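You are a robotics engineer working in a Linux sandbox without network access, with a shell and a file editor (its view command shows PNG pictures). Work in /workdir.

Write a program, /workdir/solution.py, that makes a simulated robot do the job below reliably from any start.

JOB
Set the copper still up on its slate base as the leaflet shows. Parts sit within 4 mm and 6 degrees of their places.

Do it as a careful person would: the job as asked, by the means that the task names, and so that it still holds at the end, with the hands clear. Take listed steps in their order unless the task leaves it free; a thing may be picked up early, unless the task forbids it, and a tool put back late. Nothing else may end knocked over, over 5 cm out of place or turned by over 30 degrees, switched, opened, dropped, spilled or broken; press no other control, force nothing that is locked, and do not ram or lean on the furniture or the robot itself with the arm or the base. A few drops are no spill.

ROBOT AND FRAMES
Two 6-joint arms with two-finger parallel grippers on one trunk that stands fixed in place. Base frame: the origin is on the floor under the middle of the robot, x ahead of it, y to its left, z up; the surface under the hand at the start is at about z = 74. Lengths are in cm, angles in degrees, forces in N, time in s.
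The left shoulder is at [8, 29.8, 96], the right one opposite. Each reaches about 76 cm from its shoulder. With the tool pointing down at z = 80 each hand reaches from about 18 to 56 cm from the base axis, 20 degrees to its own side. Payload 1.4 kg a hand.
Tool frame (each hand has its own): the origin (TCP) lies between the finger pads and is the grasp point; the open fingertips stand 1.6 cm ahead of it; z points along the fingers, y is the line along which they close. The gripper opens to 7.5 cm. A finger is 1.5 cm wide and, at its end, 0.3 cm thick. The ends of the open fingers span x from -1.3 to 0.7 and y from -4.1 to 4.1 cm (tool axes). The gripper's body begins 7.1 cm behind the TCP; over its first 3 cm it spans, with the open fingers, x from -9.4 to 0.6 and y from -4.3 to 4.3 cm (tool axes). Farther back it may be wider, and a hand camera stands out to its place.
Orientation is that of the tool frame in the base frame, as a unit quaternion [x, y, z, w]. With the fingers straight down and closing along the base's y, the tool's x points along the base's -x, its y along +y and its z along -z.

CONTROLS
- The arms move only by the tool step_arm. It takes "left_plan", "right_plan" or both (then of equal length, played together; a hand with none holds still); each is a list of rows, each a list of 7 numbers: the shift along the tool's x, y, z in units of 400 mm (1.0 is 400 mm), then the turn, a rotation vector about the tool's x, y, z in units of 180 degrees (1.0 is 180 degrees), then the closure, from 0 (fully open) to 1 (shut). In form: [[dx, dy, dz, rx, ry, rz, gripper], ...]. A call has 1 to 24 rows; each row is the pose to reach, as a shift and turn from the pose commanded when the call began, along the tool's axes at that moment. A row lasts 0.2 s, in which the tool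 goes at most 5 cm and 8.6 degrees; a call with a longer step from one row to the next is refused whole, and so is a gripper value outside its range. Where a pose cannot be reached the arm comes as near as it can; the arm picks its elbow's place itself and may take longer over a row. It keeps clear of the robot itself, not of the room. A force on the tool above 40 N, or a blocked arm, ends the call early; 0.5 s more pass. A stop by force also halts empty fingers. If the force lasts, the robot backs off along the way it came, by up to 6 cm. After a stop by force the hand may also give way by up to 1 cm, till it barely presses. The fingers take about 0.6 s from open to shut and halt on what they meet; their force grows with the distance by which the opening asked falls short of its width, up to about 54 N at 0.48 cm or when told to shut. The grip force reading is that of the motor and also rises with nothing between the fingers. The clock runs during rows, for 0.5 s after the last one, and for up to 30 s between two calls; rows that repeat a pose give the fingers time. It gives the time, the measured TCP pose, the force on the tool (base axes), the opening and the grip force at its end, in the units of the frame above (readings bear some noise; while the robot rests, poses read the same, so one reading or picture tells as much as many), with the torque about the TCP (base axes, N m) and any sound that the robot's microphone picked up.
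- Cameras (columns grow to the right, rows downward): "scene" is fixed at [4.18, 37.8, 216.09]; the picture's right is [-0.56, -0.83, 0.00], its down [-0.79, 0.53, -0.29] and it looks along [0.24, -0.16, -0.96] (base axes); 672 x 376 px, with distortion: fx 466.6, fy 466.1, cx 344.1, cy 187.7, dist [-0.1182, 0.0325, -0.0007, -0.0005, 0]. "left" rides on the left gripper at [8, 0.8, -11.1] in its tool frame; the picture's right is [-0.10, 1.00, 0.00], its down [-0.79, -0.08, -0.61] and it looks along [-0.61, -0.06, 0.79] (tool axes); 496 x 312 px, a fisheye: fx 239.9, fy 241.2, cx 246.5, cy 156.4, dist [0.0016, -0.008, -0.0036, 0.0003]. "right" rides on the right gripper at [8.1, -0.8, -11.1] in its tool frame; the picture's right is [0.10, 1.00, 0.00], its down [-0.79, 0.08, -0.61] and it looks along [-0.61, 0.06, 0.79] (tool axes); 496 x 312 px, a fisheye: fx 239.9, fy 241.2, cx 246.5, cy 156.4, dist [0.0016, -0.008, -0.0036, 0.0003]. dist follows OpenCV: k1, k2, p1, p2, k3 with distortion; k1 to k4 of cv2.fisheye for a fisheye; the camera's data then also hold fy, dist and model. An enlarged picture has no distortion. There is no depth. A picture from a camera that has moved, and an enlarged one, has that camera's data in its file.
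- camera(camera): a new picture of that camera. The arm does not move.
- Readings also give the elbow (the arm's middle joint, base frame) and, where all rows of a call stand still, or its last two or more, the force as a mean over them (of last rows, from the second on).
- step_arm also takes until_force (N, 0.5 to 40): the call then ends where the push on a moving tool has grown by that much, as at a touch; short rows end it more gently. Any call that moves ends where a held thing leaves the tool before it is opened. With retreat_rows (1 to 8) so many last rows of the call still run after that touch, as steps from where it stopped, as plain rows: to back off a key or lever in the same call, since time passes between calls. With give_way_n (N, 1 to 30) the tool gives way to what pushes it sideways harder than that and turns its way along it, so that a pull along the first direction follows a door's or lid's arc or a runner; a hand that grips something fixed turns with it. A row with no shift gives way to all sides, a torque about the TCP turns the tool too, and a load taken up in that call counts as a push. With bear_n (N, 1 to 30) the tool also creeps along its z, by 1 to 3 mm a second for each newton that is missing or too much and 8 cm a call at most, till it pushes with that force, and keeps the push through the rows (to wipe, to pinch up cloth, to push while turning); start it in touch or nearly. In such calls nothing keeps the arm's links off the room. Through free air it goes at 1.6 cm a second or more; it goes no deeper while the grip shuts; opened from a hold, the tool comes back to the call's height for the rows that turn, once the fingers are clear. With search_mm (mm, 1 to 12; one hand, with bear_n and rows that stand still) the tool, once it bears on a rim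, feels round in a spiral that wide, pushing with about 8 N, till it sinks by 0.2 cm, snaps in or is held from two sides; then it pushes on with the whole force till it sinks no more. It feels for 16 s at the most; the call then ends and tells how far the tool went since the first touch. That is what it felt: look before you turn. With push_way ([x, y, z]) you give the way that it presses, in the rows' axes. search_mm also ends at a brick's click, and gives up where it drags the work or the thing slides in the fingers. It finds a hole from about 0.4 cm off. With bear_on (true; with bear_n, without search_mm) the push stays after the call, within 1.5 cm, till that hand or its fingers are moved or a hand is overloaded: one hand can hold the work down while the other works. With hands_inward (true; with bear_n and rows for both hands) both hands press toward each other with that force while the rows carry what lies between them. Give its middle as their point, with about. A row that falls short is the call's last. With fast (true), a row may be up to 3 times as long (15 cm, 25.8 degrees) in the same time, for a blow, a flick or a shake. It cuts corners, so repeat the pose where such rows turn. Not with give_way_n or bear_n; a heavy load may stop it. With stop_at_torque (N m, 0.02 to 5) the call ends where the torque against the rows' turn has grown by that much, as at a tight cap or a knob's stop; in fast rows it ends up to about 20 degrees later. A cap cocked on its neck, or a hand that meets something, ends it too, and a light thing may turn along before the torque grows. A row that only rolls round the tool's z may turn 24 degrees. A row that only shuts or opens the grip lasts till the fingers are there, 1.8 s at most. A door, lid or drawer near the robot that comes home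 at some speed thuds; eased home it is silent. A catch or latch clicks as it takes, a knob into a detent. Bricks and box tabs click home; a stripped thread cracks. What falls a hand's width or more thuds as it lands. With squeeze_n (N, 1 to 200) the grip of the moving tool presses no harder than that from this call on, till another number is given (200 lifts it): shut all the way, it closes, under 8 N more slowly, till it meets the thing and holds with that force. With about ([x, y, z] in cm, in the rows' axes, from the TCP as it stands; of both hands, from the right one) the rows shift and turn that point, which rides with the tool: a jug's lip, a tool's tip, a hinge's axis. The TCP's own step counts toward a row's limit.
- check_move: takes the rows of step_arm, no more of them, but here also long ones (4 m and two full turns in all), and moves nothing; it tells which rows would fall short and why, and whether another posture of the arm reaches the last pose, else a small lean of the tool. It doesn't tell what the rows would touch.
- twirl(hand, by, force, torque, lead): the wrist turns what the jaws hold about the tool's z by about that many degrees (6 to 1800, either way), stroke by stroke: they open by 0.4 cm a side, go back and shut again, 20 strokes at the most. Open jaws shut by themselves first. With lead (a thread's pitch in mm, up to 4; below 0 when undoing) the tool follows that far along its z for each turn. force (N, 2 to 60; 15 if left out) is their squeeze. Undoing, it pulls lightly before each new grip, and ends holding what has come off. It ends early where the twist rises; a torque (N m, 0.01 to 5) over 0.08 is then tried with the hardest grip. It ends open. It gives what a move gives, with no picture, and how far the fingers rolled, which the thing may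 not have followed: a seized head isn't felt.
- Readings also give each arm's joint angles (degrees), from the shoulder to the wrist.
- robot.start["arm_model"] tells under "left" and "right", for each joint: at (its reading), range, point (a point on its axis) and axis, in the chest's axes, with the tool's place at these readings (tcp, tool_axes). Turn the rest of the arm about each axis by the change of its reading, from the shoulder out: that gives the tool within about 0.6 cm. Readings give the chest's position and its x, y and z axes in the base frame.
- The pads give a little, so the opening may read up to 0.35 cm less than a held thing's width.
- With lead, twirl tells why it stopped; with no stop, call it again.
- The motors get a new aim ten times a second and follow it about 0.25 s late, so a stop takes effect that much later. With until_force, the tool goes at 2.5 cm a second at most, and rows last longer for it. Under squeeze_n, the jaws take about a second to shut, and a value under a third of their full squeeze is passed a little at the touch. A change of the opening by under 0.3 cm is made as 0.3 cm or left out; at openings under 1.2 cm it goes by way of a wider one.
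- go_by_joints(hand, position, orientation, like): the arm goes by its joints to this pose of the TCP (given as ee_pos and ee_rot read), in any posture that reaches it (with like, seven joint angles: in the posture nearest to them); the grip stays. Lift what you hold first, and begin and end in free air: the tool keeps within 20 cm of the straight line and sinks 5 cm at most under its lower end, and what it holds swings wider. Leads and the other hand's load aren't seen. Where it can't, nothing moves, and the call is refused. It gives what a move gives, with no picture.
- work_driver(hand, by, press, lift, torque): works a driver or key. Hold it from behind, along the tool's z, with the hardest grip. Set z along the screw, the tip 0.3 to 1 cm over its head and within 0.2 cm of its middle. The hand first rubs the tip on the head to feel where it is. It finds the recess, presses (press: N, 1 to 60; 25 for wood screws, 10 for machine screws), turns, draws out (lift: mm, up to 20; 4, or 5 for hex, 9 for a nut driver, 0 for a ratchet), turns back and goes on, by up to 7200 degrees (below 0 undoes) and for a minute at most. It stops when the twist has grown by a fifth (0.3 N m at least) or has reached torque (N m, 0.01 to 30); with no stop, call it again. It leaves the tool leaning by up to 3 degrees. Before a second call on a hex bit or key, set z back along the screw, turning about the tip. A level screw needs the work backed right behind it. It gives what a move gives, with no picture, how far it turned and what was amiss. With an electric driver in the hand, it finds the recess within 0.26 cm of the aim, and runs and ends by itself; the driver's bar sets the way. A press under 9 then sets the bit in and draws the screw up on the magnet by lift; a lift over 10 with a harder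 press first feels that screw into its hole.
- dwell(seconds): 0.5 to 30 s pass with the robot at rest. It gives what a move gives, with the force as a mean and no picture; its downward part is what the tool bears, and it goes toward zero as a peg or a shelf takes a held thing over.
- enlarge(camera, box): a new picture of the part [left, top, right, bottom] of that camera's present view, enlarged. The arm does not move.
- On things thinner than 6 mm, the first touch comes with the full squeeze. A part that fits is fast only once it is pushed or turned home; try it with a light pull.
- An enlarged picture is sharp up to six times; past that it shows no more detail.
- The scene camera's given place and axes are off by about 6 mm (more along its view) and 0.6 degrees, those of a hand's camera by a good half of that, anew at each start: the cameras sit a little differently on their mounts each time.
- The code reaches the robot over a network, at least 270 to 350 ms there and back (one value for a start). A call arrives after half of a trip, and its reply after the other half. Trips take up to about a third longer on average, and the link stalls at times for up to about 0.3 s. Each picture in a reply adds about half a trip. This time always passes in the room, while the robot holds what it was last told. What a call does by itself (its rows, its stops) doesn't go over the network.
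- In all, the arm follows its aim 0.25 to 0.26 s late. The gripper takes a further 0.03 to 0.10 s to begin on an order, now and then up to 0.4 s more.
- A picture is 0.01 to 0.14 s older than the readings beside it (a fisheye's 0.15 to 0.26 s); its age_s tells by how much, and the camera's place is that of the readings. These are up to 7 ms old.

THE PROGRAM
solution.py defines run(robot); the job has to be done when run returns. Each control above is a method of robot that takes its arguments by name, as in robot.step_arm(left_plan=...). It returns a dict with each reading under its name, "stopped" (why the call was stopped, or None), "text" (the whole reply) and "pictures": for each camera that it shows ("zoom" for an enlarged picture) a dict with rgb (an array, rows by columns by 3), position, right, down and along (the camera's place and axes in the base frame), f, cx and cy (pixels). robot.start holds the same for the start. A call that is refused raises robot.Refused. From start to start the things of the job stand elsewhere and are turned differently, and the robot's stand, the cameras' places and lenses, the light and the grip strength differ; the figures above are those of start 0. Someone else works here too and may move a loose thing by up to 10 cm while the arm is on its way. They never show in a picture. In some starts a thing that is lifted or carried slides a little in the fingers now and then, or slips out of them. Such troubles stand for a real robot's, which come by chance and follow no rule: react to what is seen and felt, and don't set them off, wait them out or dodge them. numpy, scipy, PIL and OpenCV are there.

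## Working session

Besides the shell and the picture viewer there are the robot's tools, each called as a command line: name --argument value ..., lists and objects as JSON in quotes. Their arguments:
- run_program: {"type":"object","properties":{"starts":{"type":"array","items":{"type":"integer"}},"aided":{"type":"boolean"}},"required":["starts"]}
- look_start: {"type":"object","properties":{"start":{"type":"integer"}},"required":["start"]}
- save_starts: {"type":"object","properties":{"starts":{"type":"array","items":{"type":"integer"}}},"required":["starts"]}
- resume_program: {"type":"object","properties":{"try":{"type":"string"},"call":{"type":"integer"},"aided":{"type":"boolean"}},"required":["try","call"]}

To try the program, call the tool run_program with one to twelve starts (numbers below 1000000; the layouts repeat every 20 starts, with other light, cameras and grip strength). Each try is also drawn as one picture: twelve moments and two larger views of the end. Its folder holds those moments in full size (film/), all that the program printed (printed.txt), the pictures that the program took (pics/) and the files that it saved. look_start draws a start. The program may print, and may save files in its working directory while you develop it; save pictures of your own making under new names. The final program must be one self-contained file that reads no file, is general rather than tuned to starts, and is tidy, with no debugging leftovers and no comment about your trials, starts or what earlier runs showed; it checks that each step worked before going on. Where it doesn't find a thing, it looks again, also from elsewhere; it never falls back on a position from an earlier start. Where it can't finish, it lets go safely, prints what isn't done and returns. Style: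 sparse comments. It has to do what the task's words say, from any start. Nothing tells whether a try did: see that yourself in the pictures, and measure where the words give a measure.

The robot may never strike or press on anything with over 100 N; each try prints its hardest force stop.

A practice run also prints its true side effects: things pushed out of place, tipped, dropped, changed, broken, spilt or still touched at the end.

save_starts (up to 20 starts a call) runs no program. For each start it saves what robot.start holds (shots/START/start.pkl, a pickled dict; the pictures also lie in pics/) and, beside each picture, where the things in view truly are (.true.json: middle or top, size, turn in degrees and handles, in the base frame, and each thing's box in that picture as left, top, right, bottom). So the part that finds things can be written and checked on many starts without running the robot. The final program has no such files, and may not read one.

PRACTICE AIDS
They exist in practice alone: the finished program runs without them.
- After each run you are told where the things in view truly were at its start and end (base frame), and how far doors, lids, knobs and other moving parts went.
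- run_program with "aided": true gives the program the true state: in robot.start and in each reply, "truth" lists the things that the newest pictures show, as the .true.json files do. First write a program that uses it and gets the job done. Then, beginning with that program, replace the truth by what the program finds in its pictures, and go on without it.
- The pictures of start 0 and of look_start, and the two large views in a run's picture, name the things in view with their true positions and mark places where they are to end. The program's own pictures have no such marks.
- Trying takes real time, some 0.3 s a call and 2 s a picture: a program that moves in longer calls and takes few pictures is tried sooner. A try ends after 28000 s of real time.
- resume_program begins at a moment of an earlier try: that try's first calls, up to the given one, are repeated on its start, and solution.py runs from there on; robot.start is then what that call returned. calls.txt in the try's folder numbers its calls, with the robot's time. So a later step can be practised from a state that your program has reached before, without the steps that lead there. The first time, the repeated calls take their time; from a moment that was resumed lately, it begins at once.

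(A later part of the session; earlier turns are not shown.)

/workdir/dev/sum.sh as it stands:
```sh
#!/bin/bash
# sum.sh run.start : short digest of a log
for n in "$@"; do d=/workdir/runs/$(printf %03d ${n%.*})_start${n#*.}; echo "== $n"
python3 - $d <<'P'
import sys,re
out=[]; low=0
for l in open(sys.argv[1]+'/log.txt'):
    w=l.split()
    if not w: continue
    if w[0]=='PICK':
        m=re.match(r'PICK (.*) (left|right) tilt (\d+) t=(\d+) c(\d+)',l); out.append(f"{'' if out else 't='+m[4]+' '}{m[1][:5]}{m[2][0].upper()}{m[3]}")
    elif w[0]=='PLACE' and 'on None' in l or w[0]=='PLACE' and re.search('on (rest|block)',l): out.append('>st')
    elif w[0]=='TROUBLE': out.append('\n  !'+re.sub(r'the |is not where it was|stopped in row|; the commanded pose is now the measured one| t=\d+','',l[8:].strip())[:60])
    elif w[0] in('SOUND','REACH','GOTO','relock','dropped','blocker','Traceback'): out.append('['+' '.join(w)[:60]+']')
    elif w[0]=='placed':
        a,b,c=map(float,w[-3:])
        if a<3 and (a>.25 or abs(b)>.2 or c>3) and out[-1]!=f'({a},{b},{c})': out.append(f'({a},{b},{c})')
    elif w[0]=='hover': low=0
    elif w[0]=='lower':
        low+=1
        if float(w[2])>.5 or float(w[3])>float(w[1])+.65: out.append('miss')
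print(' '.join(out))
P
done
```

run_program --starts '[108,110,111,112,113,114,115,116,117,118,119]' --aided true

```text
start 108: the program ran to its end; ended at 1180 s after 565 calls; force stops 0; side effects: none; picture: runs/024_start108/film.png
truly, at the start (base frame, cm): slate base middle [70.5, -1.3, 75.2], turned -17.0 degrees; spirit burner middle [45.1, -5.3, 75.8], turned -90.0 degrees; low tripod middle [34.4, 33.1, 76.7], turned 9.0 degrees; copper pot middle [43.7, 15.9, 77.3], turned -9.0 degrees; steam plate middle [47.7, 49.3, 75.3], turned -48.0 degrees; copper column middle [61.0, 20.2, 76.9], turned -38.0 degrees; lavender basket middle [56.6, 40.2, 76.2], turned 111.0 degrees; copper dome middle [38.3, 44.5, 76.9], turned -135.0 degrees; blue bottle middle [45.1, 3.7, 76.7], turned -177.0 degrees; bottle funnel middle [41.9, -35.1, 75.6], turned 138.0 degrees; tall tripod middle [52.0, -17.3, 78.9], turned 8.0 degrees; cooling bucket middle [67.2, -25.4, 77.5], turned 55.0 degrees; cooling coil middle [58.5, -28.8, 78.9], turned 95.0 degrees; swan-neck pipe middle [34.0, 3.7, 78.0], turned -92.0 degrees; dial thermometer middle [27.3, -14.9, 75.3], turned -98.0 degrees; parts block middle [34.0, -25.0, 75.0], turned -90.0 degrees
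truly, at the end (base frame, cm): slate base middle [65.4, -3.8, 75.2], turned -14.0 degrees; spirit burner middle [59.2, -2.3, 77.6], turned -124.0 degrees; low tripod middle [59.1, -2.3, 78.5], turned -13.0 degrees; copper pot middle [59.0, -2.4, 83.8], turned -53.0 degrees; steam plate middle [59.0, -2.3, 87.1], turned -22.0 degrees; copper column middle [59.0, -2.4, 89.2], turned -52.0 degrees; lavender basket middle [59.0, -2.4, 91.1], turned 47.0 degrees; copper dome middle [59.1, -2.4, 94.2], turned -140.0 degrees; blue bottle middle [71.8, -5.4, 78.5], turned 137.0 degrees; bottle funnel middle [71.8, -5.4, 81.8], turned 113.0 degrees; tall tripod middle [71.7, -5.4, 80.7], turned -14.0 degrees; cooling bucket middle [71.8, -5.4, 88.4], turned 140.0 degrees; cooling coil middle [71.8, -5.4, 88.9], turned 94.0 degrees; swan-neck pipe middle [65.4, -3.9, 96.4], turned -14.0 degrees; dial thermometer middle [59.1, -2.3, 99.9], turned -62.0 degrees; parts block middle [34.0, -25.0, 75.0], turned -90.0 degrees
The still is set up.
1180 63

start 110: the program ran to its end; ended at 1137 s after 536 calls; force stops 0; side effects: none; picture: runs/024_start110/film.png
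truly, at the start (base frame, cm): slate base middle [53.7, 9.8, 75.2], turned 177.0 degrees; spirit burner middle [31.8, 27.0, 75.8], turned 167.0 degrees; low tripod middle [41.6, 39.0, 76.7], turned 163.0 degrees; copper pot middle [41.9, 27.0, 77.3], turned 132.0 degrees; steam plate middle [51.2, 55.3, 75.3], turned 100.0 degrees; copper column middle [31.6, 56.0, 76.9], turned 163.0 degrees; lavender basket middle [60.7, 36.9, 76.2], turned 100.0 degrees; copper dome middle [57.1, 26.3, 76.9], turned -157.0 degrees; blue bottle middle [41.6, -8.5, 76.7], turned 14.0 degrees; bottle funnel middle [46.5, -35.3, 75.6], turned -177.0 degrees; tall tripod middle [61.7, -4.9, 78.9], turned 126.0 degrees; cooling bucket middle [54.5, -14.2, 77.5], turned 75.0 degrees; cooling coil middle [59.7, -23.1, 78.9], turned 59.0 degrees; swan-neck pipe middle [33.0, -3.7, 78.0], turned -74.0 degrees; dial thermometer middle [55.6, -29.6, 75.3], turned -174.0 degrees; pipe rest middle [33.0, -3.7, 76.3], turned -74.0 degrees
truly, at the end (base frame, cm): slate base middle [53.7, 9.8, 75.2], turned 177.0 degrees; spirit burner middle [60.2, 9.6, 77.6], turned -135.0 degrees; low tripod middle [60.1, 9.6, 78.5], turned 177.0 degrees; copper pot middle [60.1, 9.6, 83.8], turned 170.0 degrees; steam plate middle [60.1, 9.6, 87.1], turned 18.0 degrees; copper column middle [60.2, 9.6, 89.2], turned 32.0 degrees; lavender basket middle [60.2, 9.6, 91.1], turned 59.0 degrees; copper dome middle [60.2, 9.7, 94.2], turned 162.0 degrees; blue bottle middle [47.1, 10.1, 78.5], turned 47.0 degrees; bottle funnel middle [47.1, 10.2, 81.8], turned -169.0 degrees; tall tripod middle [47.2, 10.2, 80.7], turned 177.0 degrees; cooling bucket middle [47.2, 10.3, 88.4], turned 122.0 degrees;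 cooling coil middle [47.2, 10.3, 88.9], turned 115.0 degrees; swan-neck pipe middle [53.8, 10.0, 96.4], turned 178.0 degrees; dial thermometer middle [60.3, 9.8, 99.9], turned -5.0 degrees; parts block middle [34.0, -25.0, 75.0], turned -90.0 degrees
The still is set up.
1137 68

start 111: the program ran to its end; ended at 1190 s after 557 calls; force stops 0; side effects: none; picture: runs/024_start111/film.png
truly, at the start (base frame, cm): slate base middle [55.7, 5.8, 75.2], turned 1.0 degrees; spirit burner middle [42.0, 22.7, 75.8], turned 155.0 degrees; low tripod middle [48.0, 57.4, 76.7], turned -61.0 degrees; copper pot middle [48.0, 34.4, 77.3], turned -23.0 degrees; steam plate middle [41.0, 47.9, 75.3], turned 116.0 degrees; copper column middle [63.2, 49.5, 76.9], turned 161.0 degrees; lavender basket middle [57.8, 21.2, 76.2], turned 62.0 degrees; copper dome middle [30.7, 38.7, 76.9], turned -20.0 degrees; blue bottle middle [29.4, -29.3, 76.7], turned 38.0 degrees; bottle funnel middle [50.5, -22.2, 75.6], turned -126.0 degrees; tall tripod middle [73.0, -30.5, 78.9], turned -72.0 degrees; cooling bucket middle [61.0, -11.1, 77.5], turned 34.0 degrees; cooling coil middle [51.2, -9.6, 76.3], turned 98.0 degrees; swan-neck pipe middle [35.7, 6.6, 78.0], turned -102.0 degrees; dial thermometer middle [29.4, -8.2, 75.3], turned 143.0 degrees; parts block middle [40.9, -15.5, 75.0], turned -82.0 degrees
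truly, at the end (base frame, cm): slate base middle [55.7, 5.8, 75.2], turned 1.0 degrees; spirit burner middle [49.2, 5.7, 77.6], turned 116.0 degrees; low tripod middle [49.2, 5.7, 78.5], turned -120.0 degrees; copper pot middle [49.1, 5.7, 83.8], turned -103.0 degrees; steam plate middle [49.2, 5.7, 87.1], turned 6.0 degrees; copper column middle [49.1, 5.7, 89.2], turned 111.0 degrees; copper dome middle [49.1, 5.7, 94.2], turned -139.0 degrees; blue bottle middle [62.3, 5.9, 78.5], turned 79.0 degrees; bottle funnel middle [62.3, 5.9, 81.8], turned -135.0 degrees; tall tripod middle [62.2, 6.0, 80.7], turned 1.0 degrees; cooling bucket middle [62.2, 6.1, 88.4], turned 26.0 degrees; cooling coil middle [62.2, 6.1, 88.9], turned 46.0 degrees; swan-neck pipe middle [55.7, 5.8, 96.4], turned 2.0 degrees; dial thermometer middle [49.2, 5.6, 99.9], turned -145.0 degrees
The still is set up.
1189 80

start 112: the program ran to its end; ended at 1199 s after 534 calls; force stops 0; side effects: none; picture: runs/024_start112/film.png
truly, at the start (base frame, cm): slate base middle [52.6, 18.4, 75.2], turned -85.0 degrees; spirit burner middle [24.3, 21.5, 75.8], turned -133.0 degrees; low tripod middle [51.4, 59.6, 76.7], turned -162.0 degrees; copper pot middle [52.8, 42.1, 77.3], turned 71.0 degrees; steam plate middle [37.6, 60.2, 75.3], turned -126.0 degrees; copper column middle [39.5, 50.1, 76.9], turned -18.0 degrees; lavender basket middle [31.9, 36.0, 76.2], turned -143.0 degrees; copper dome middle [26.5, 57.9, 76.9], turned -45.0 degrees; blue bottle middle [52.0, -4.6, 76.7], turned 85.0 degrees; bottle funnel middle [69.8, -1.0, 75.6], turned 97.0 degrees; tall tripod middle [51.7, -26.8, 78.9], turned -76.0 degrees; cooling bucket middle [60.1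, -1.8, 77.5], turned 5.0 degrees; cooling coil middle [31.4, -28.1, 78.9], turned 45.0 degrees; swan-neck pipe middle [32.4, 10.0, 78.0], turned -93.0 degrees; dial thermometer middle [43.9, -1.2, 75.3], turned 158.0 degrees; pipe rest middle [32.4, 10.0, 76.3], turned -93.0 degrees
truly, at the end (base frame, cm): slate base middle [52.6, 18.4, 75.2], turned -85.0 degrees; spirit burner middle [52.0, 25.0, 77.6], turned -109.0 degrees; low tripod middle [52.0, 24.9, 78.5], turned 154.0 degrees; steam plate middle [51.9, 24.9, 87.1], turned -123.0 degrees; copper column middle [51.9, 25.0, 89.2], turned -5.0 degrees; lavender basket middle [51.8, 24.9, 91.1], turned -90.0 degrees; copper dome middle [51.9, 24.9, 94.2], turned -161.0 degrees; blue bottle middle [53.1, 12.0, 78.5], turned 109.0 degrees; tall tripod middle [53.2, 11.9, 80.7], turned -85.0 degrees; cooling bucket middle [53.2, 11.9, 88.4], turned -11.0 degrees; cooling coil middle [53.1, 12.0, 88.9], turned 85.0 degrees; swan-neck pipe middle [52.5, 18.5, 96.4], turned -85.0 degrees; dial thermometer middle [51.9, 25.0, 99.9], turned 143.0 degrees; red sieve middle [40.5, -75.5, 75.3], turned -90.0 degrees
The still is set up.
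1199 95

start 113: the program ran to its end; ended at 1180 s after 576 calls; force stops 0; side effects: none; picture: runs/024_start113/film.png
truly, at the start (base frame, cm): slate base middle [60.3, -0.6, 75.2], turned 6.0 degrees; spirit burner middle [48.9, 55.7, 75.8], turned 77.0 degrees; low tripod middle [45.9, 43.0, 76.7], turned 127.0 degrees; copper pot middle [36.8, 23.9, 77.3], turned 109.0 degrees; steam plate middle [59.7, 27.4, 75.3], turned -107.0 degrees; copper column middle [33.8, 42.3, 76.9], turned 125.0 degrees; lavender basket middle [63.5, 42.6, 76.2], turned 172.0 degrees; copper dome middle [50.3, 21.2, 76.9], turned -79.0 degrees; blue bottle middle [64.2, -21.2, 76.7], turned 178.0 degrees; bottle funnel middle [50.9, -30.5, 75.6], turned -38.0 degrees; tall tripod middle [45.3, -14.8, 78.9], turned 157.0 degrees; cooling bucket middle [30.7, -8.7, 77.5], turned -68.0 degrees; cooling coil middle [51.1, -45.0, 78.9], turned -93.0 degrees; swan-neck pipe middle [40.2, 4.1, 78.0], turned -99.0 degrees; dial thermometer middle [67.1, -30.6, 75.3], turned -102.0 degrees; parts block middle [34.0, -25.0, 75.0], turned -90.0 degrees
truly, at the end (base frame, cm): slate base middle [60.3, -0.6, 75.2], turned 6.0 degrees; spirit burner middle [53.7, -1.4, 77.6], turned 23.0 degrees; low tripod middle [53.8, -1.3, 78.5], turned 126.0 degrees; copper pot middle [53.8, -1.3, 83.8], turned 24.0 degrees; copper column middle [53.8, -1.4, 89.2], turned 120.0 degrees; lavender basket middle [53.7, -1.3, 91.1], turned 137.0 degrees; copper dome middle [53.8, -1.3, 94.2], turned -134.0 degrees; blue bottle middle [66.7, 0.0, 78.5], turned -146.0 degrees; bottle funnel middle [66.6, 0.0, 81.8], turned -43.0 degrees; tall tripod middle [66.8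, 0.2, 80.7], turned 128.0 degrees; cooling bucket middle [66.7, 0.1, 88.4], turned -22.0 degrees; cooling coil middle [66.7, 0.1, 88.9], turned -54.0 degrees; swan-neck pipe middle [60.3, -0.6, 96.4], turned 6.0 degrees; dial thermometer middle [53.9, -1.3, 99.9], turned -77.0 degrees; parts block middle [34.0, -25.0, 75.0], turned -90.0 degrees
The still is set up.
1179 65

start 114: the program ran to its end; ended at 1401 s after 700 calls; force stops 0; side effects: none; picture: runs/024_start114/film.png
truly, at the start (base frame, cm): slate base middle [64.2, -1.7, 75.2], turned 86.0 degrees; spirit burner middle [52.8, 57.1, 75.8], turned 37.0 degrees; low tripod middle [46.6, 28.1, 76.7], turned 72.0 degrees; copper pot middle [61.9, 54.0, 77.3], turned 179.0 degrees; steam plate middle [37.9, 49.1, 75.3], turned 79.0 degrees; copper column middle [36.4, 34.4, 76.9], turned 171.0 degrees; lavender basket middle [49.3, 5.8, 76.2], turned -106.0 degrees; copper dome middle [54.5, 38.2, 76.9], turned -35.0 degrees; blue bottle middle [77.0, -23.9, 76.7], turned 51.0 degrees; bottle funnel middle [58.7, -29.1, 75.6], turned -165.0 degrees; tall tripod middle [47.9, -12.5, 78.9], turned 102.0 degrees; cooling bucket middle [34.3, -41.3, 77.5], turned 28.0 degrees; cooling coil middle [48.4, -30.9, 78.9], turned -94.0 degrees; swan-neck pipe middle [41.3, 8.7, 78.0], turned -96.0 degrees; dial thermometer middle [56.3, -20.1, 75.3], turned -1.0 degrees; parts block middle [39.0, -25.0, 75.0], turned -90.0 degrees
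truly, at the end (base frame, cm): slate base middle [64.2, -1.7, 75.2], turned 86.0 degrees; spirit burner middle [63.8, -8.2, 77.6], turned 3.0 degrees; low tripod middle [63.7, -8.2, 78.5], turned 87.0 degrees; copper pot middle [63.7, -8.2, 83.8], turned 141.0 degrees; steam plate middle [63.8, -8.1, 87.1], turned -15.0 degrees; copper column middle [63.8, -8.1, 89.2], turned 137.0 degrees; lavender basket middle [63.8, -8.1, 91.1], turned -160.0 degrees; copper dome middle [63.9, -8.1, 94.2], turned -36.0 degrees; blue bottle middle [64.6, 4.8, 78.5], turned 86.0 degrees; bottle funnel middle [64.6, 4.8, 81.8], turned 150.0 degrees; tall tripod middle [64.7, 4.9, 80.7], turned 87.0 degrees; cooling bucket middle [64.8, 4.9, 88.4], turned 14.0 degrees; cooling coil middle [64.7, 5.0, 88.9], turned -99.0 degrees; swan-neck pipe middle [64.3, -1.6, 96.4], turned 86.0 degrees; dial thermometer middle [63.9, -8.1, 99.9], turned -25.0 degrees; parts block middle [39.0, -25.0, 75.0], turned -90.0 degrees
The still is set up.
1400 75

start 115: the program ran to its end; ended at 1162 s after 553 calls; force stops 0; side effects: none; picture: runs/024_start115/film.png
truly, at the start (base frame, cm): slate base middle [66.6, -0.9, 75.2], turned -27.0 degrees; spirit burner middle [44.8, 24.6, 75.8], turned -164.0 degrees; low tripod middle [53.5, 19.4, 76.7], turned 19.0 degrees; copper pot middle [62.7, 34.1, 77.3], turned -165.0 degrees; steam plate middle [48.3, 38.0, 75.3], turned 136.0 degrees; copper column middle [27.4, 40.3, 76.9], turned 54.0 degrees; lavender basket middle [38.1, 30.9, 76.2], turned -97.0 degrees; copper dome middle [45.9, 57.3, 76.9], turned 111.0 degrees; blue bottle middle [29.7, -7.0, 76.7], turned 86.0 degrees; bottle funnel middle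 [32.1, -1.5, 75.6], turned 82.0 degrees; tall tripod middle [56.6, -25.5, 78.9], turned 140.0 degrees; cooling bucket middle [45.9, -20.3, 77.5], turned -49.0 degrees; cooling coil middle [67.1, -17.2, 78.9], turned 145.0 degrees; swan-neck pipe middle [34.3, 10.6, 78.0], turned -121.0 degrees; dial thermometer middle [26.5, -24.6, 75.3], turned -6.0 degrees; pipe rest middle [34.3, 10.6, 76.3], turned -121.0 degrees
truly, at the end (base frame, cm): slate base middle [64.0, -0.2, 75.2], turned -25.0 degrees; spirit burner middle [58.2, 2.5, 77.6], turned -129.0 degrees; low tripod middle [58.1, 2.5, 78.5], turned -25.0 degrees; copper pot middle [58.0, 2.6, 83.8], turned 114.0 degrees; steam plate middle [58.1, 2.5, 87.1], turned 150.0 degrees; copper column middle [58.1, 2.6, 89.2], turned -72.0 degrees; lavender basket middle [58.2, 2.6, 91.1], turned -72.0 degrees; copper dome middle [58.1, 2.6, 94.2], turned 23.0 degrees; blue bottle middle [70.0, -3.0, 78.5], turned 11.0 degrees; bottle funnel middle [69.9, -3.1, 81.8], turned 46.0 degrees; tall tripod middle [69.9, -2.9, 80.7], turned 95.0 degrees; cooling bucket middle [70.0, -2.9, 88.4], turned -85.0 degrees; cooling coil middle [69.9, -3.0, 88.9], turned 137.0 degrees; swan-neck pipe middle [64.0, -0.2, 96.4], turned -25.0 degrees; dial thermometer middle [58.2, 2.6, 99.9], turned 49.0 degrees; parts block middle [34.0, -20.0, 75.0], turned -90.0 degrees
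The still is set up.
1162 68

start 116: the program ran to its end; ended at 1997 s after 915 calls; force stops 0; side effects: none; picture: runs/024_start116/film.png
truly, at the start (base frame, cm): slate base middle [58.7, 2.7, 75.2], turned -91.0 degrees; spirit burner middle [47.0, 34.8, 75.8], turned -73.0 degrees; low tripod middle [60.2, 43.8, 76.7], turned -141.0 degrees; copper pot middle [62.5, 27.2, 77.3], turned -145.0 degrees; steam plate middle [38.1, 44.7, 75.3], turned -44.0 degrees; copper column middle [33.8, 29.9, 76.9], turned -97.0 degrees; lavender basket middle [51.1, 27.2, 76.2], turned -164.0 degrees; copper dome middle [50.9, 45.6, 76.9], turned 5.0 degrees; blue bottle middle [45.8, -31.1, 76.7], turned -53.0 degrees; bottle funnel middle [38.7, 1.7, 75.6], turned -99.0 degrees; tall tripod middle [74.5, -12.6, 78.9], turned -16.0 degrees; cooling bucket middle [57.6, -40.6, 77.5], turned -51.0 degrees; cooling coil middle [48.2, -16.9, 78.9], turned 122.0 degrees; swan-neck pipe middle [38.7, 15.9, 78.0], turned -56.0 degrees; dial thermometer middle [57.9, -25.5, 75.3], turned 101.0 degrees; pipe rest middle [38.7, 15.9, 76.3], turned -56.0 degrees
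truly, at the end (base frame, cm): slate base middle [58.7, 2.7, 75.2], turned -91.0 degrees; spirit burner middle [58.8, 9.1, 77.6], turned -43.0 degrees; low tripod middle [58.8, 9.3, 78.5], turned 149.0 degrees; copper pot middle [58.7, 9.3, 83.8], turned 134.0 degrees; steam plate middle [58.7, 9.3, 87.1], turned -35.0 degrees; copper column middle [58.8, 9.3, 89.2], turned -51.0 degrees; lavender basket middle [58.8, 9.2, 91.1], turned -151.0 degrees; copper dome middle [58.8, 9.2, 94.2], turned -65.0 degrees; blue bottle middle [58.7, -3.9, 78.5], turned -35.0 degrees; bottle funnel middle [58.7, -3.9, 81.8], turned -79.0 degrees; cooling bucket middle [58.7, -3.8, 88.4], turned -13.0 degrees; cooling coil middle [58.8, -3.8, 88.9], turned 98.0 degrees; swan-neck pipe middle [58.8, 2.7, 96.4], turned -90.0 degrees; dial thermometer middle [58.7, 9.2, 99.9], turned 180.0 degrees; parts block middle [39.0, -25.0, 75.0], turned -90.0 degrees
The still is set up.
1996 158

start 117: the program ran to its end; ended at 1361 s after 615 calls; force stops 0; side effects: none; picture: runs/024_start117/film.png
truly, at the start (base frame, cm): slate base middle [50.4, 8.2, 75.2], turned 94.0 degrees; spirit burner middle [50.9, 43.5, 75.8], turned -177.0 degrees; low tripod middle [59.4, 54.7, 76.7], turned 111.0 degrees; copper pot middle [61.7, 36.6, 77.3], turned -107.0 degrees; steam plate middle [30.8, 26.4, 75.3], turned 176.0 degrees; copper column middle [35.4, 41.5, 76.9], turned 131.0 degrees; lavender basket middle [46.8, 35.2, 76.2], turned 136.0 degrees; copper dome middle [43.5, 57.7, 76.9], turned 68.0 degrees; blue bottle middle [45.5, -32.5, 76.7], turned 76.0 degrees; bottle funnel middle [37.1, -35.2, 75.6], turned -22.0 degrees; tall tripod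 middle [61.1, -18.8, 78.9], turned -95.0 degrees; cooling bucket middle [42.8, -24.6, 77.5], turned 71.0 degrees; cooling coil middle [44.6, -13.4, 78.9], turned -151.0 degrees; swan-neck pipe middle [35.2, 12.9, 78.0], turned -94.0 degrees; dial thermometer middle [74.7, -1.6, 75.3], turned -14.0 degrees; parts block middle [34.0, -15.0, 75.0], turned -90.0 degrees
truly, at the end (base frame, cm): slate base middle [50.4, 8.2, 75.2], turned 94.0 degrees; spirit burner middle [50.8, 1.7, 77.6], turned 77.0 degrees; low tripod middle [50.8, 1.7, 78.5], turned 94.0 degrees; copper pot middle [50.8, 1.6, 83.8], turned -153.0 degrees; steam plate middle [50.8, 1.6, 87.1], turned -139.0 degrees; copper column middle [50.9, 1.6, 89.2], turned 166.0 degrees; lavender basket middle [51.0, 1.5, 91.1], turned 141.0 degrees; copper dome middle [50.9, 1.6, 94.2], turned -38.0 degrees; blue bottle middle [49.9, 14.7, 78.5], turned 60.0 degrees; bottle funnel middle [49.9, 14.6, 81.8], turned -29.0 degrees; tall tripod middle [49.9, 14.6, 80.7], turned -25.0 degrees; cooling bucket middle [50.0, 14.6, 88.4], turned 56.0 degrees; cooling coil middle [50.1, 14.6, 88.9], turned -132.0 degrees; swan-neck pipe middle [50.5, 8.1, 96.4], turned 94.0 degrees; dial thermometer middle [50.8, 1.5, 99.9], turned -27.0 degrees
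The still is set up.
1361 89

start 118: the program ran to its end; ended at 1088 s after 515 calls; force stops 0; side effects: none; picture: runs/024_start118/film.png
truly, at the start (base frame, cm): slate base middle [56.4, 4.3, 75.2], turned 179.0 degrees; spirit burner middle [39.4, 47.6, 75.8], turned -77.0 degrees; low tripod middle [31.3, 50.6, 76.7], turned 61.0 degrees; copper pot middle [54.3, 35.4, 77.3], turned -108.0 degrees; steam plate middle [32.6, 37.4, 75.3], turned -85.0 degrees; copper column middle [42.7, 23.2, 76.9], turned -96.0 degrees; lavender basket middle [53.9, 24.0, 76.2], turned 160.0 degrees; copper dome middle [54.6, 46.6, 76.9], turned -63.0 degrees; blue bottle middle [37.9, -0.9, 76.7], turned -68.0 degrees; bottle funnel middle [33.8, -41.9, 75.6], turned -156.0 degrees; tall tripod middle [48.3, -40.7, 78.9], turned 95.0 degrees; cooling bucket middle [68.0, -8.5, 77.5], turned -167.0 degrees; cooling coil middle [44.3, -16.0, 78.9], turned -12.0 degrees; swan-neck pipe middle [31.5, 8.4, 78.0], turned -89.0 degrees; dial thermometer middle [31.6, -9.0, 75.3], turned -159.0 degrees; parts block middle [34.0, -25.0, 75.0], turned -90.0 degrees
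truly, at the end (base frame, cm): slate base middle [56.4, 4.3, 75.2], turned 179.0 degrees; spirit burner middle [62.9, 4.2, 77.6], turned -79.0 degrees; low tripod middle [62.8, 4.2, 78.5], turned -61.0 degrees; copper pot middle [62.7, 4.2, 83.8], turned -108.0 degrees; steam plate middle [62.6, 4.1, 87.1], turned -91.0 degrees; copper column middle [62.7, 4.1, 89.2], turned -77.0 degrees; copper dome middle [62.8, 4.1, 94.2], turned -133.0 degrees; blue bottle middle [49.9, 4.5, 78.5], turned -74.0 degrees; bottle funnel middle [50.0, 4.5, 81.8], turned -27.0 degrees; tall tripod middle [49.8, 4.4, 80.7], turned 179.0 degrees; cooling bucket middle [49.7, 4.5, 88.4], turned -148.0 degrees; cooling coil middle [49.7, 4.4, 88.9], turned 7.0 degrees; swan-neck pipe middle [56.3, 4.3, 96.4], turned 179.0 degrees; dial thermometer middle [62.8, 4.2, 99.9], turned -121.0 degrees; parts block middle [34.0, -25.0, 75.0], turned -90.0 degrees
The still is set up.
1088 65

start 119: the program ran to its end; ended at 1085 s after 521 calls; force stops 0; side effects: none; picture: runs/024_start119/film.png
truly, at the start (base frame, cm): slate base middle [60.3, 2.7, 75.2], turned -70.0 degrees; spirit burner middle [54.4, 38.9, 75.8], turned -139.0 degrees; low tripod middle [45.0, 29.2, 76.7], turned 112.0 degrees; copper pot middle [58.8, 25.2, 77.3], turned 68.0 degrees; steam plate middle [33.8, 9.5, 75.3], turned 172.0 degrees; copper column middle [36.5, 42.6, 76.9], turned 17.0 degrees; lavender basket middle [41.5, 9.4, 76.2], turned 149.0 degrees; copper dome middle [56.3, 51.8, 76.9], turned 139.0 degrees; blue bottle middle [55.0, -15.9, 76.7], turned 174.0 degrees; bottle funnel middle [45.6, -5.4, 75.6], turned -118.0 degrees; tall tripod middle [60.9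, -24.6, 78.9], turned -125.0 degrees; cooling bucket middle [74.7, -16.5, 77.5], turned 99.0 degrees; cooling coil middle [43.1, -45.9, 78.9], turned -18.0 degrees; swan-neck pipe middle [36.6, -4.3, 78.0], turned -76.0 degrees; dial thermometer middle [51.6, -33.9, 75.3], turned 25.0 degrees; parts block middle [39.0, -25.0, 75.0], turned -90.0 degrees
truly, at the end (base frame, cm): slate base middle [60.3, 2.7, 75.2], turned -70.0 degrees; spirit burner middle [58.1, 8.7, 77.6], turned -178.0 degrees; low tripod middle [57.9, 8.8, 78.5], turned 50.0 degrees; copper pot middle [57.9, 8.7, 83.8], turned 49.0 degrees; steam plate middle [58.0, 8.7, 87.1], turned -137.0 degrees; copper column middle [58.0, 8.7, 89.2], turned 39.0 degrees; lavender basket middle [58.0, 8.8, 91.1], turned -160.0 degrees; copper dome middle [58.0, 8.8, 94.2], turned 99.0 degrees; blue bottle middle [62.6, -3.4, 78.5], turned -155.0 degrees; bottle funnel middle [62.6, -3.4, 81.8], turned 165.0 degrees; tall tripod middle [62.5, -3.4, 80.7], turned -70.0 degrees; cooling bucket middle [62.6, -3.3, 88.4], turned 119.0 degrees; cooling coil middle [62.5, -3.4, 88.9], turned -5.0 degrees; swan-neck pipe middle [60.2, 2.7, 96.4], turned -70.0 degrees; dial thermometer middle [58.0, 8.8, 99.9], turned 156.0 degrees; parts block middle [39.0, -25.0, 75.0], turned -90.0 degrees
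The still is set up.
1085 58
```

```bash
cd /workdir/dev; ./sum.sh $(for s in 108 110 111 112 113 114 115 116 117 118 119; do echo 24.$s; done) | cut -c1-260
```

```text
== 24.108
t=88 baseR45 burneR35 miss miss bottlR60 funneR60 low tR60 tall R70 potR40 buckeR70 steamL50 coilR75 columL55 baskeL55 domeL60 pipeL67 thermL55
== 24.110
t=70 burneL35 bottlL35 
  !bottle  c52 bottlR35 miss funneR35 low tL35 tall R45 potL35 buckeR40 steamL35 coilR50 columL40 baskeL45 domeL45 pipeR56 thermR35 >st thermL55
== 24.111
t=118 burneL35 bottlL45 funneR55 low tL35 tall R65 potL35 buckeR60 steamL35 coilR100 
  !coil  c330 [relock coil 0.57] miss miss miss columL40 baskeL35 domeL35 pipeL57 thermL40
== 24.112
t=150 burneL35 bottlL35 [blocker bucket] buckeR35 >st funneR55 low tL35 tall R50 potL35 buckeL40 steamL35 coilL45 columL35 baskeL35 domeL35 pipeL41 thermL35
== 24.113
t=82 burneL35 bottlR55 funneR55 low tL35 tall R60 potL35 buckeL65 steamL40 coilR75 miss miss columL45 baskeL45 domeL50 pipeL59 thermR50
== 24.114
t=74 burneL55 miss bottlR65 funneR55 low tL65 tall L60 potL65 buckeR60 steamL35 >st steamR45 miss miss coilR70 columR65 baskeR55 domeL35 
  ! 7 (left hand): held thing left tool c521 [dropped dome] domeL70 pipeL47 >st 
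  !pipe  c583 [relock pipe 0.41] >st 
  !pipe  c588 [relock pipe 0.51] >st pipeR57 thermR55
== 24.115
t=81 baseL40 burneL35 bottlR60 funneR60 low tL40 tall R70 potL40 
  ! 6 (left hand): held thing left tool c218 [dropped pot] potL40 buckeR65 steamL45 coilR75 columL45 baskeL45 domeL50 pipeL45 thermL55
== 24.116
t=139 burneL35 bottlR35 funneR35 low tL35 tall R60 potL35 
  ! 9 (left hand): held thing left tool c230 [dropped pot] potL35 
  ! 6 (left hand): held thing left tool c254 [dropped pot] potL35 buckeR40 steamL35 coilR50 columL40 baskeL45 domeL45 pipeR76 
  ! 7 (right hand): held thing left tool c522 [dropped pipe] pipeL89 >st pipeL91 >st pipeL75 
  !pipe  c603 pipeL91 >st pipeL75 
  ! 4 (left hand): held thing left tool c659 [dropped pipe] pipeL75 
  !pipe  c692 pipeL91 >st pipeL85 >st miss miss miss miss pipeL79 >st pipeL51 thermR35 >st thermL55
== 24.117
t=94 burneL35 bottlR40 funneR45 low tL35 tall R55 potL35 buckeR50 steamL35 coilL35 columL35 baskeL35 domeL40 pipeL33 thermR68 
  !thermometer  c478 thermR68 thermR50 miss
== 24.118
t=109 burneL35 bottlL35 funneR35 low tL40 tall R35 potL45 buckeR50 steamL45 coilL35 columL50 baskeL50 domeL55 pipeR56 miss thermL55
== 24.119
t=78 burneL35 bottlR45 funneR45 low tL35 tall R50 potL35 buckeR60 steamL40 coilR60 columL45 baskeL45 domeL50 pipeL59 thermR40 >st thermL60
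```

```bash
cd /workdir; ls; cat dev/build.sh; wc -l src/*
```

```text
dev
pics
runs
shots
solution.py
src
start0
#!/bin/bash
# build.sh last_module_letter extra files...   (no extra files: final build, all dev lines dropped)
cd /workdir/src; last=$1; shift
if [ $# -gt 0 ]; then pat='^(from|import) .*  # dev$'; else pat='  # dev$'; fi
(for f in [a-$last]_*.py; do grep -Ev "$pat" $f; done; for f in "$@"; do echo; echo; grep -Ev "$pat" /workdir/dev/$f; done) > /workdir/solution.py
python3 -c "import ast;ast.parse(open('/workdir/solution.py').read())" && wc -l /workdir/solution.py
   123 src/a_kin.py
   164 src/b_solids.py
   142 src/c_match.py
   196 src/d_parts.py
   273 src/e_belief.py
   110 src/f_room.py
   181 src/g_see.py
   309 src/h_find.py
   226 src/i_plan.py
   245 src/j_move.py
   238 src/k_job.py
  2207 total
```

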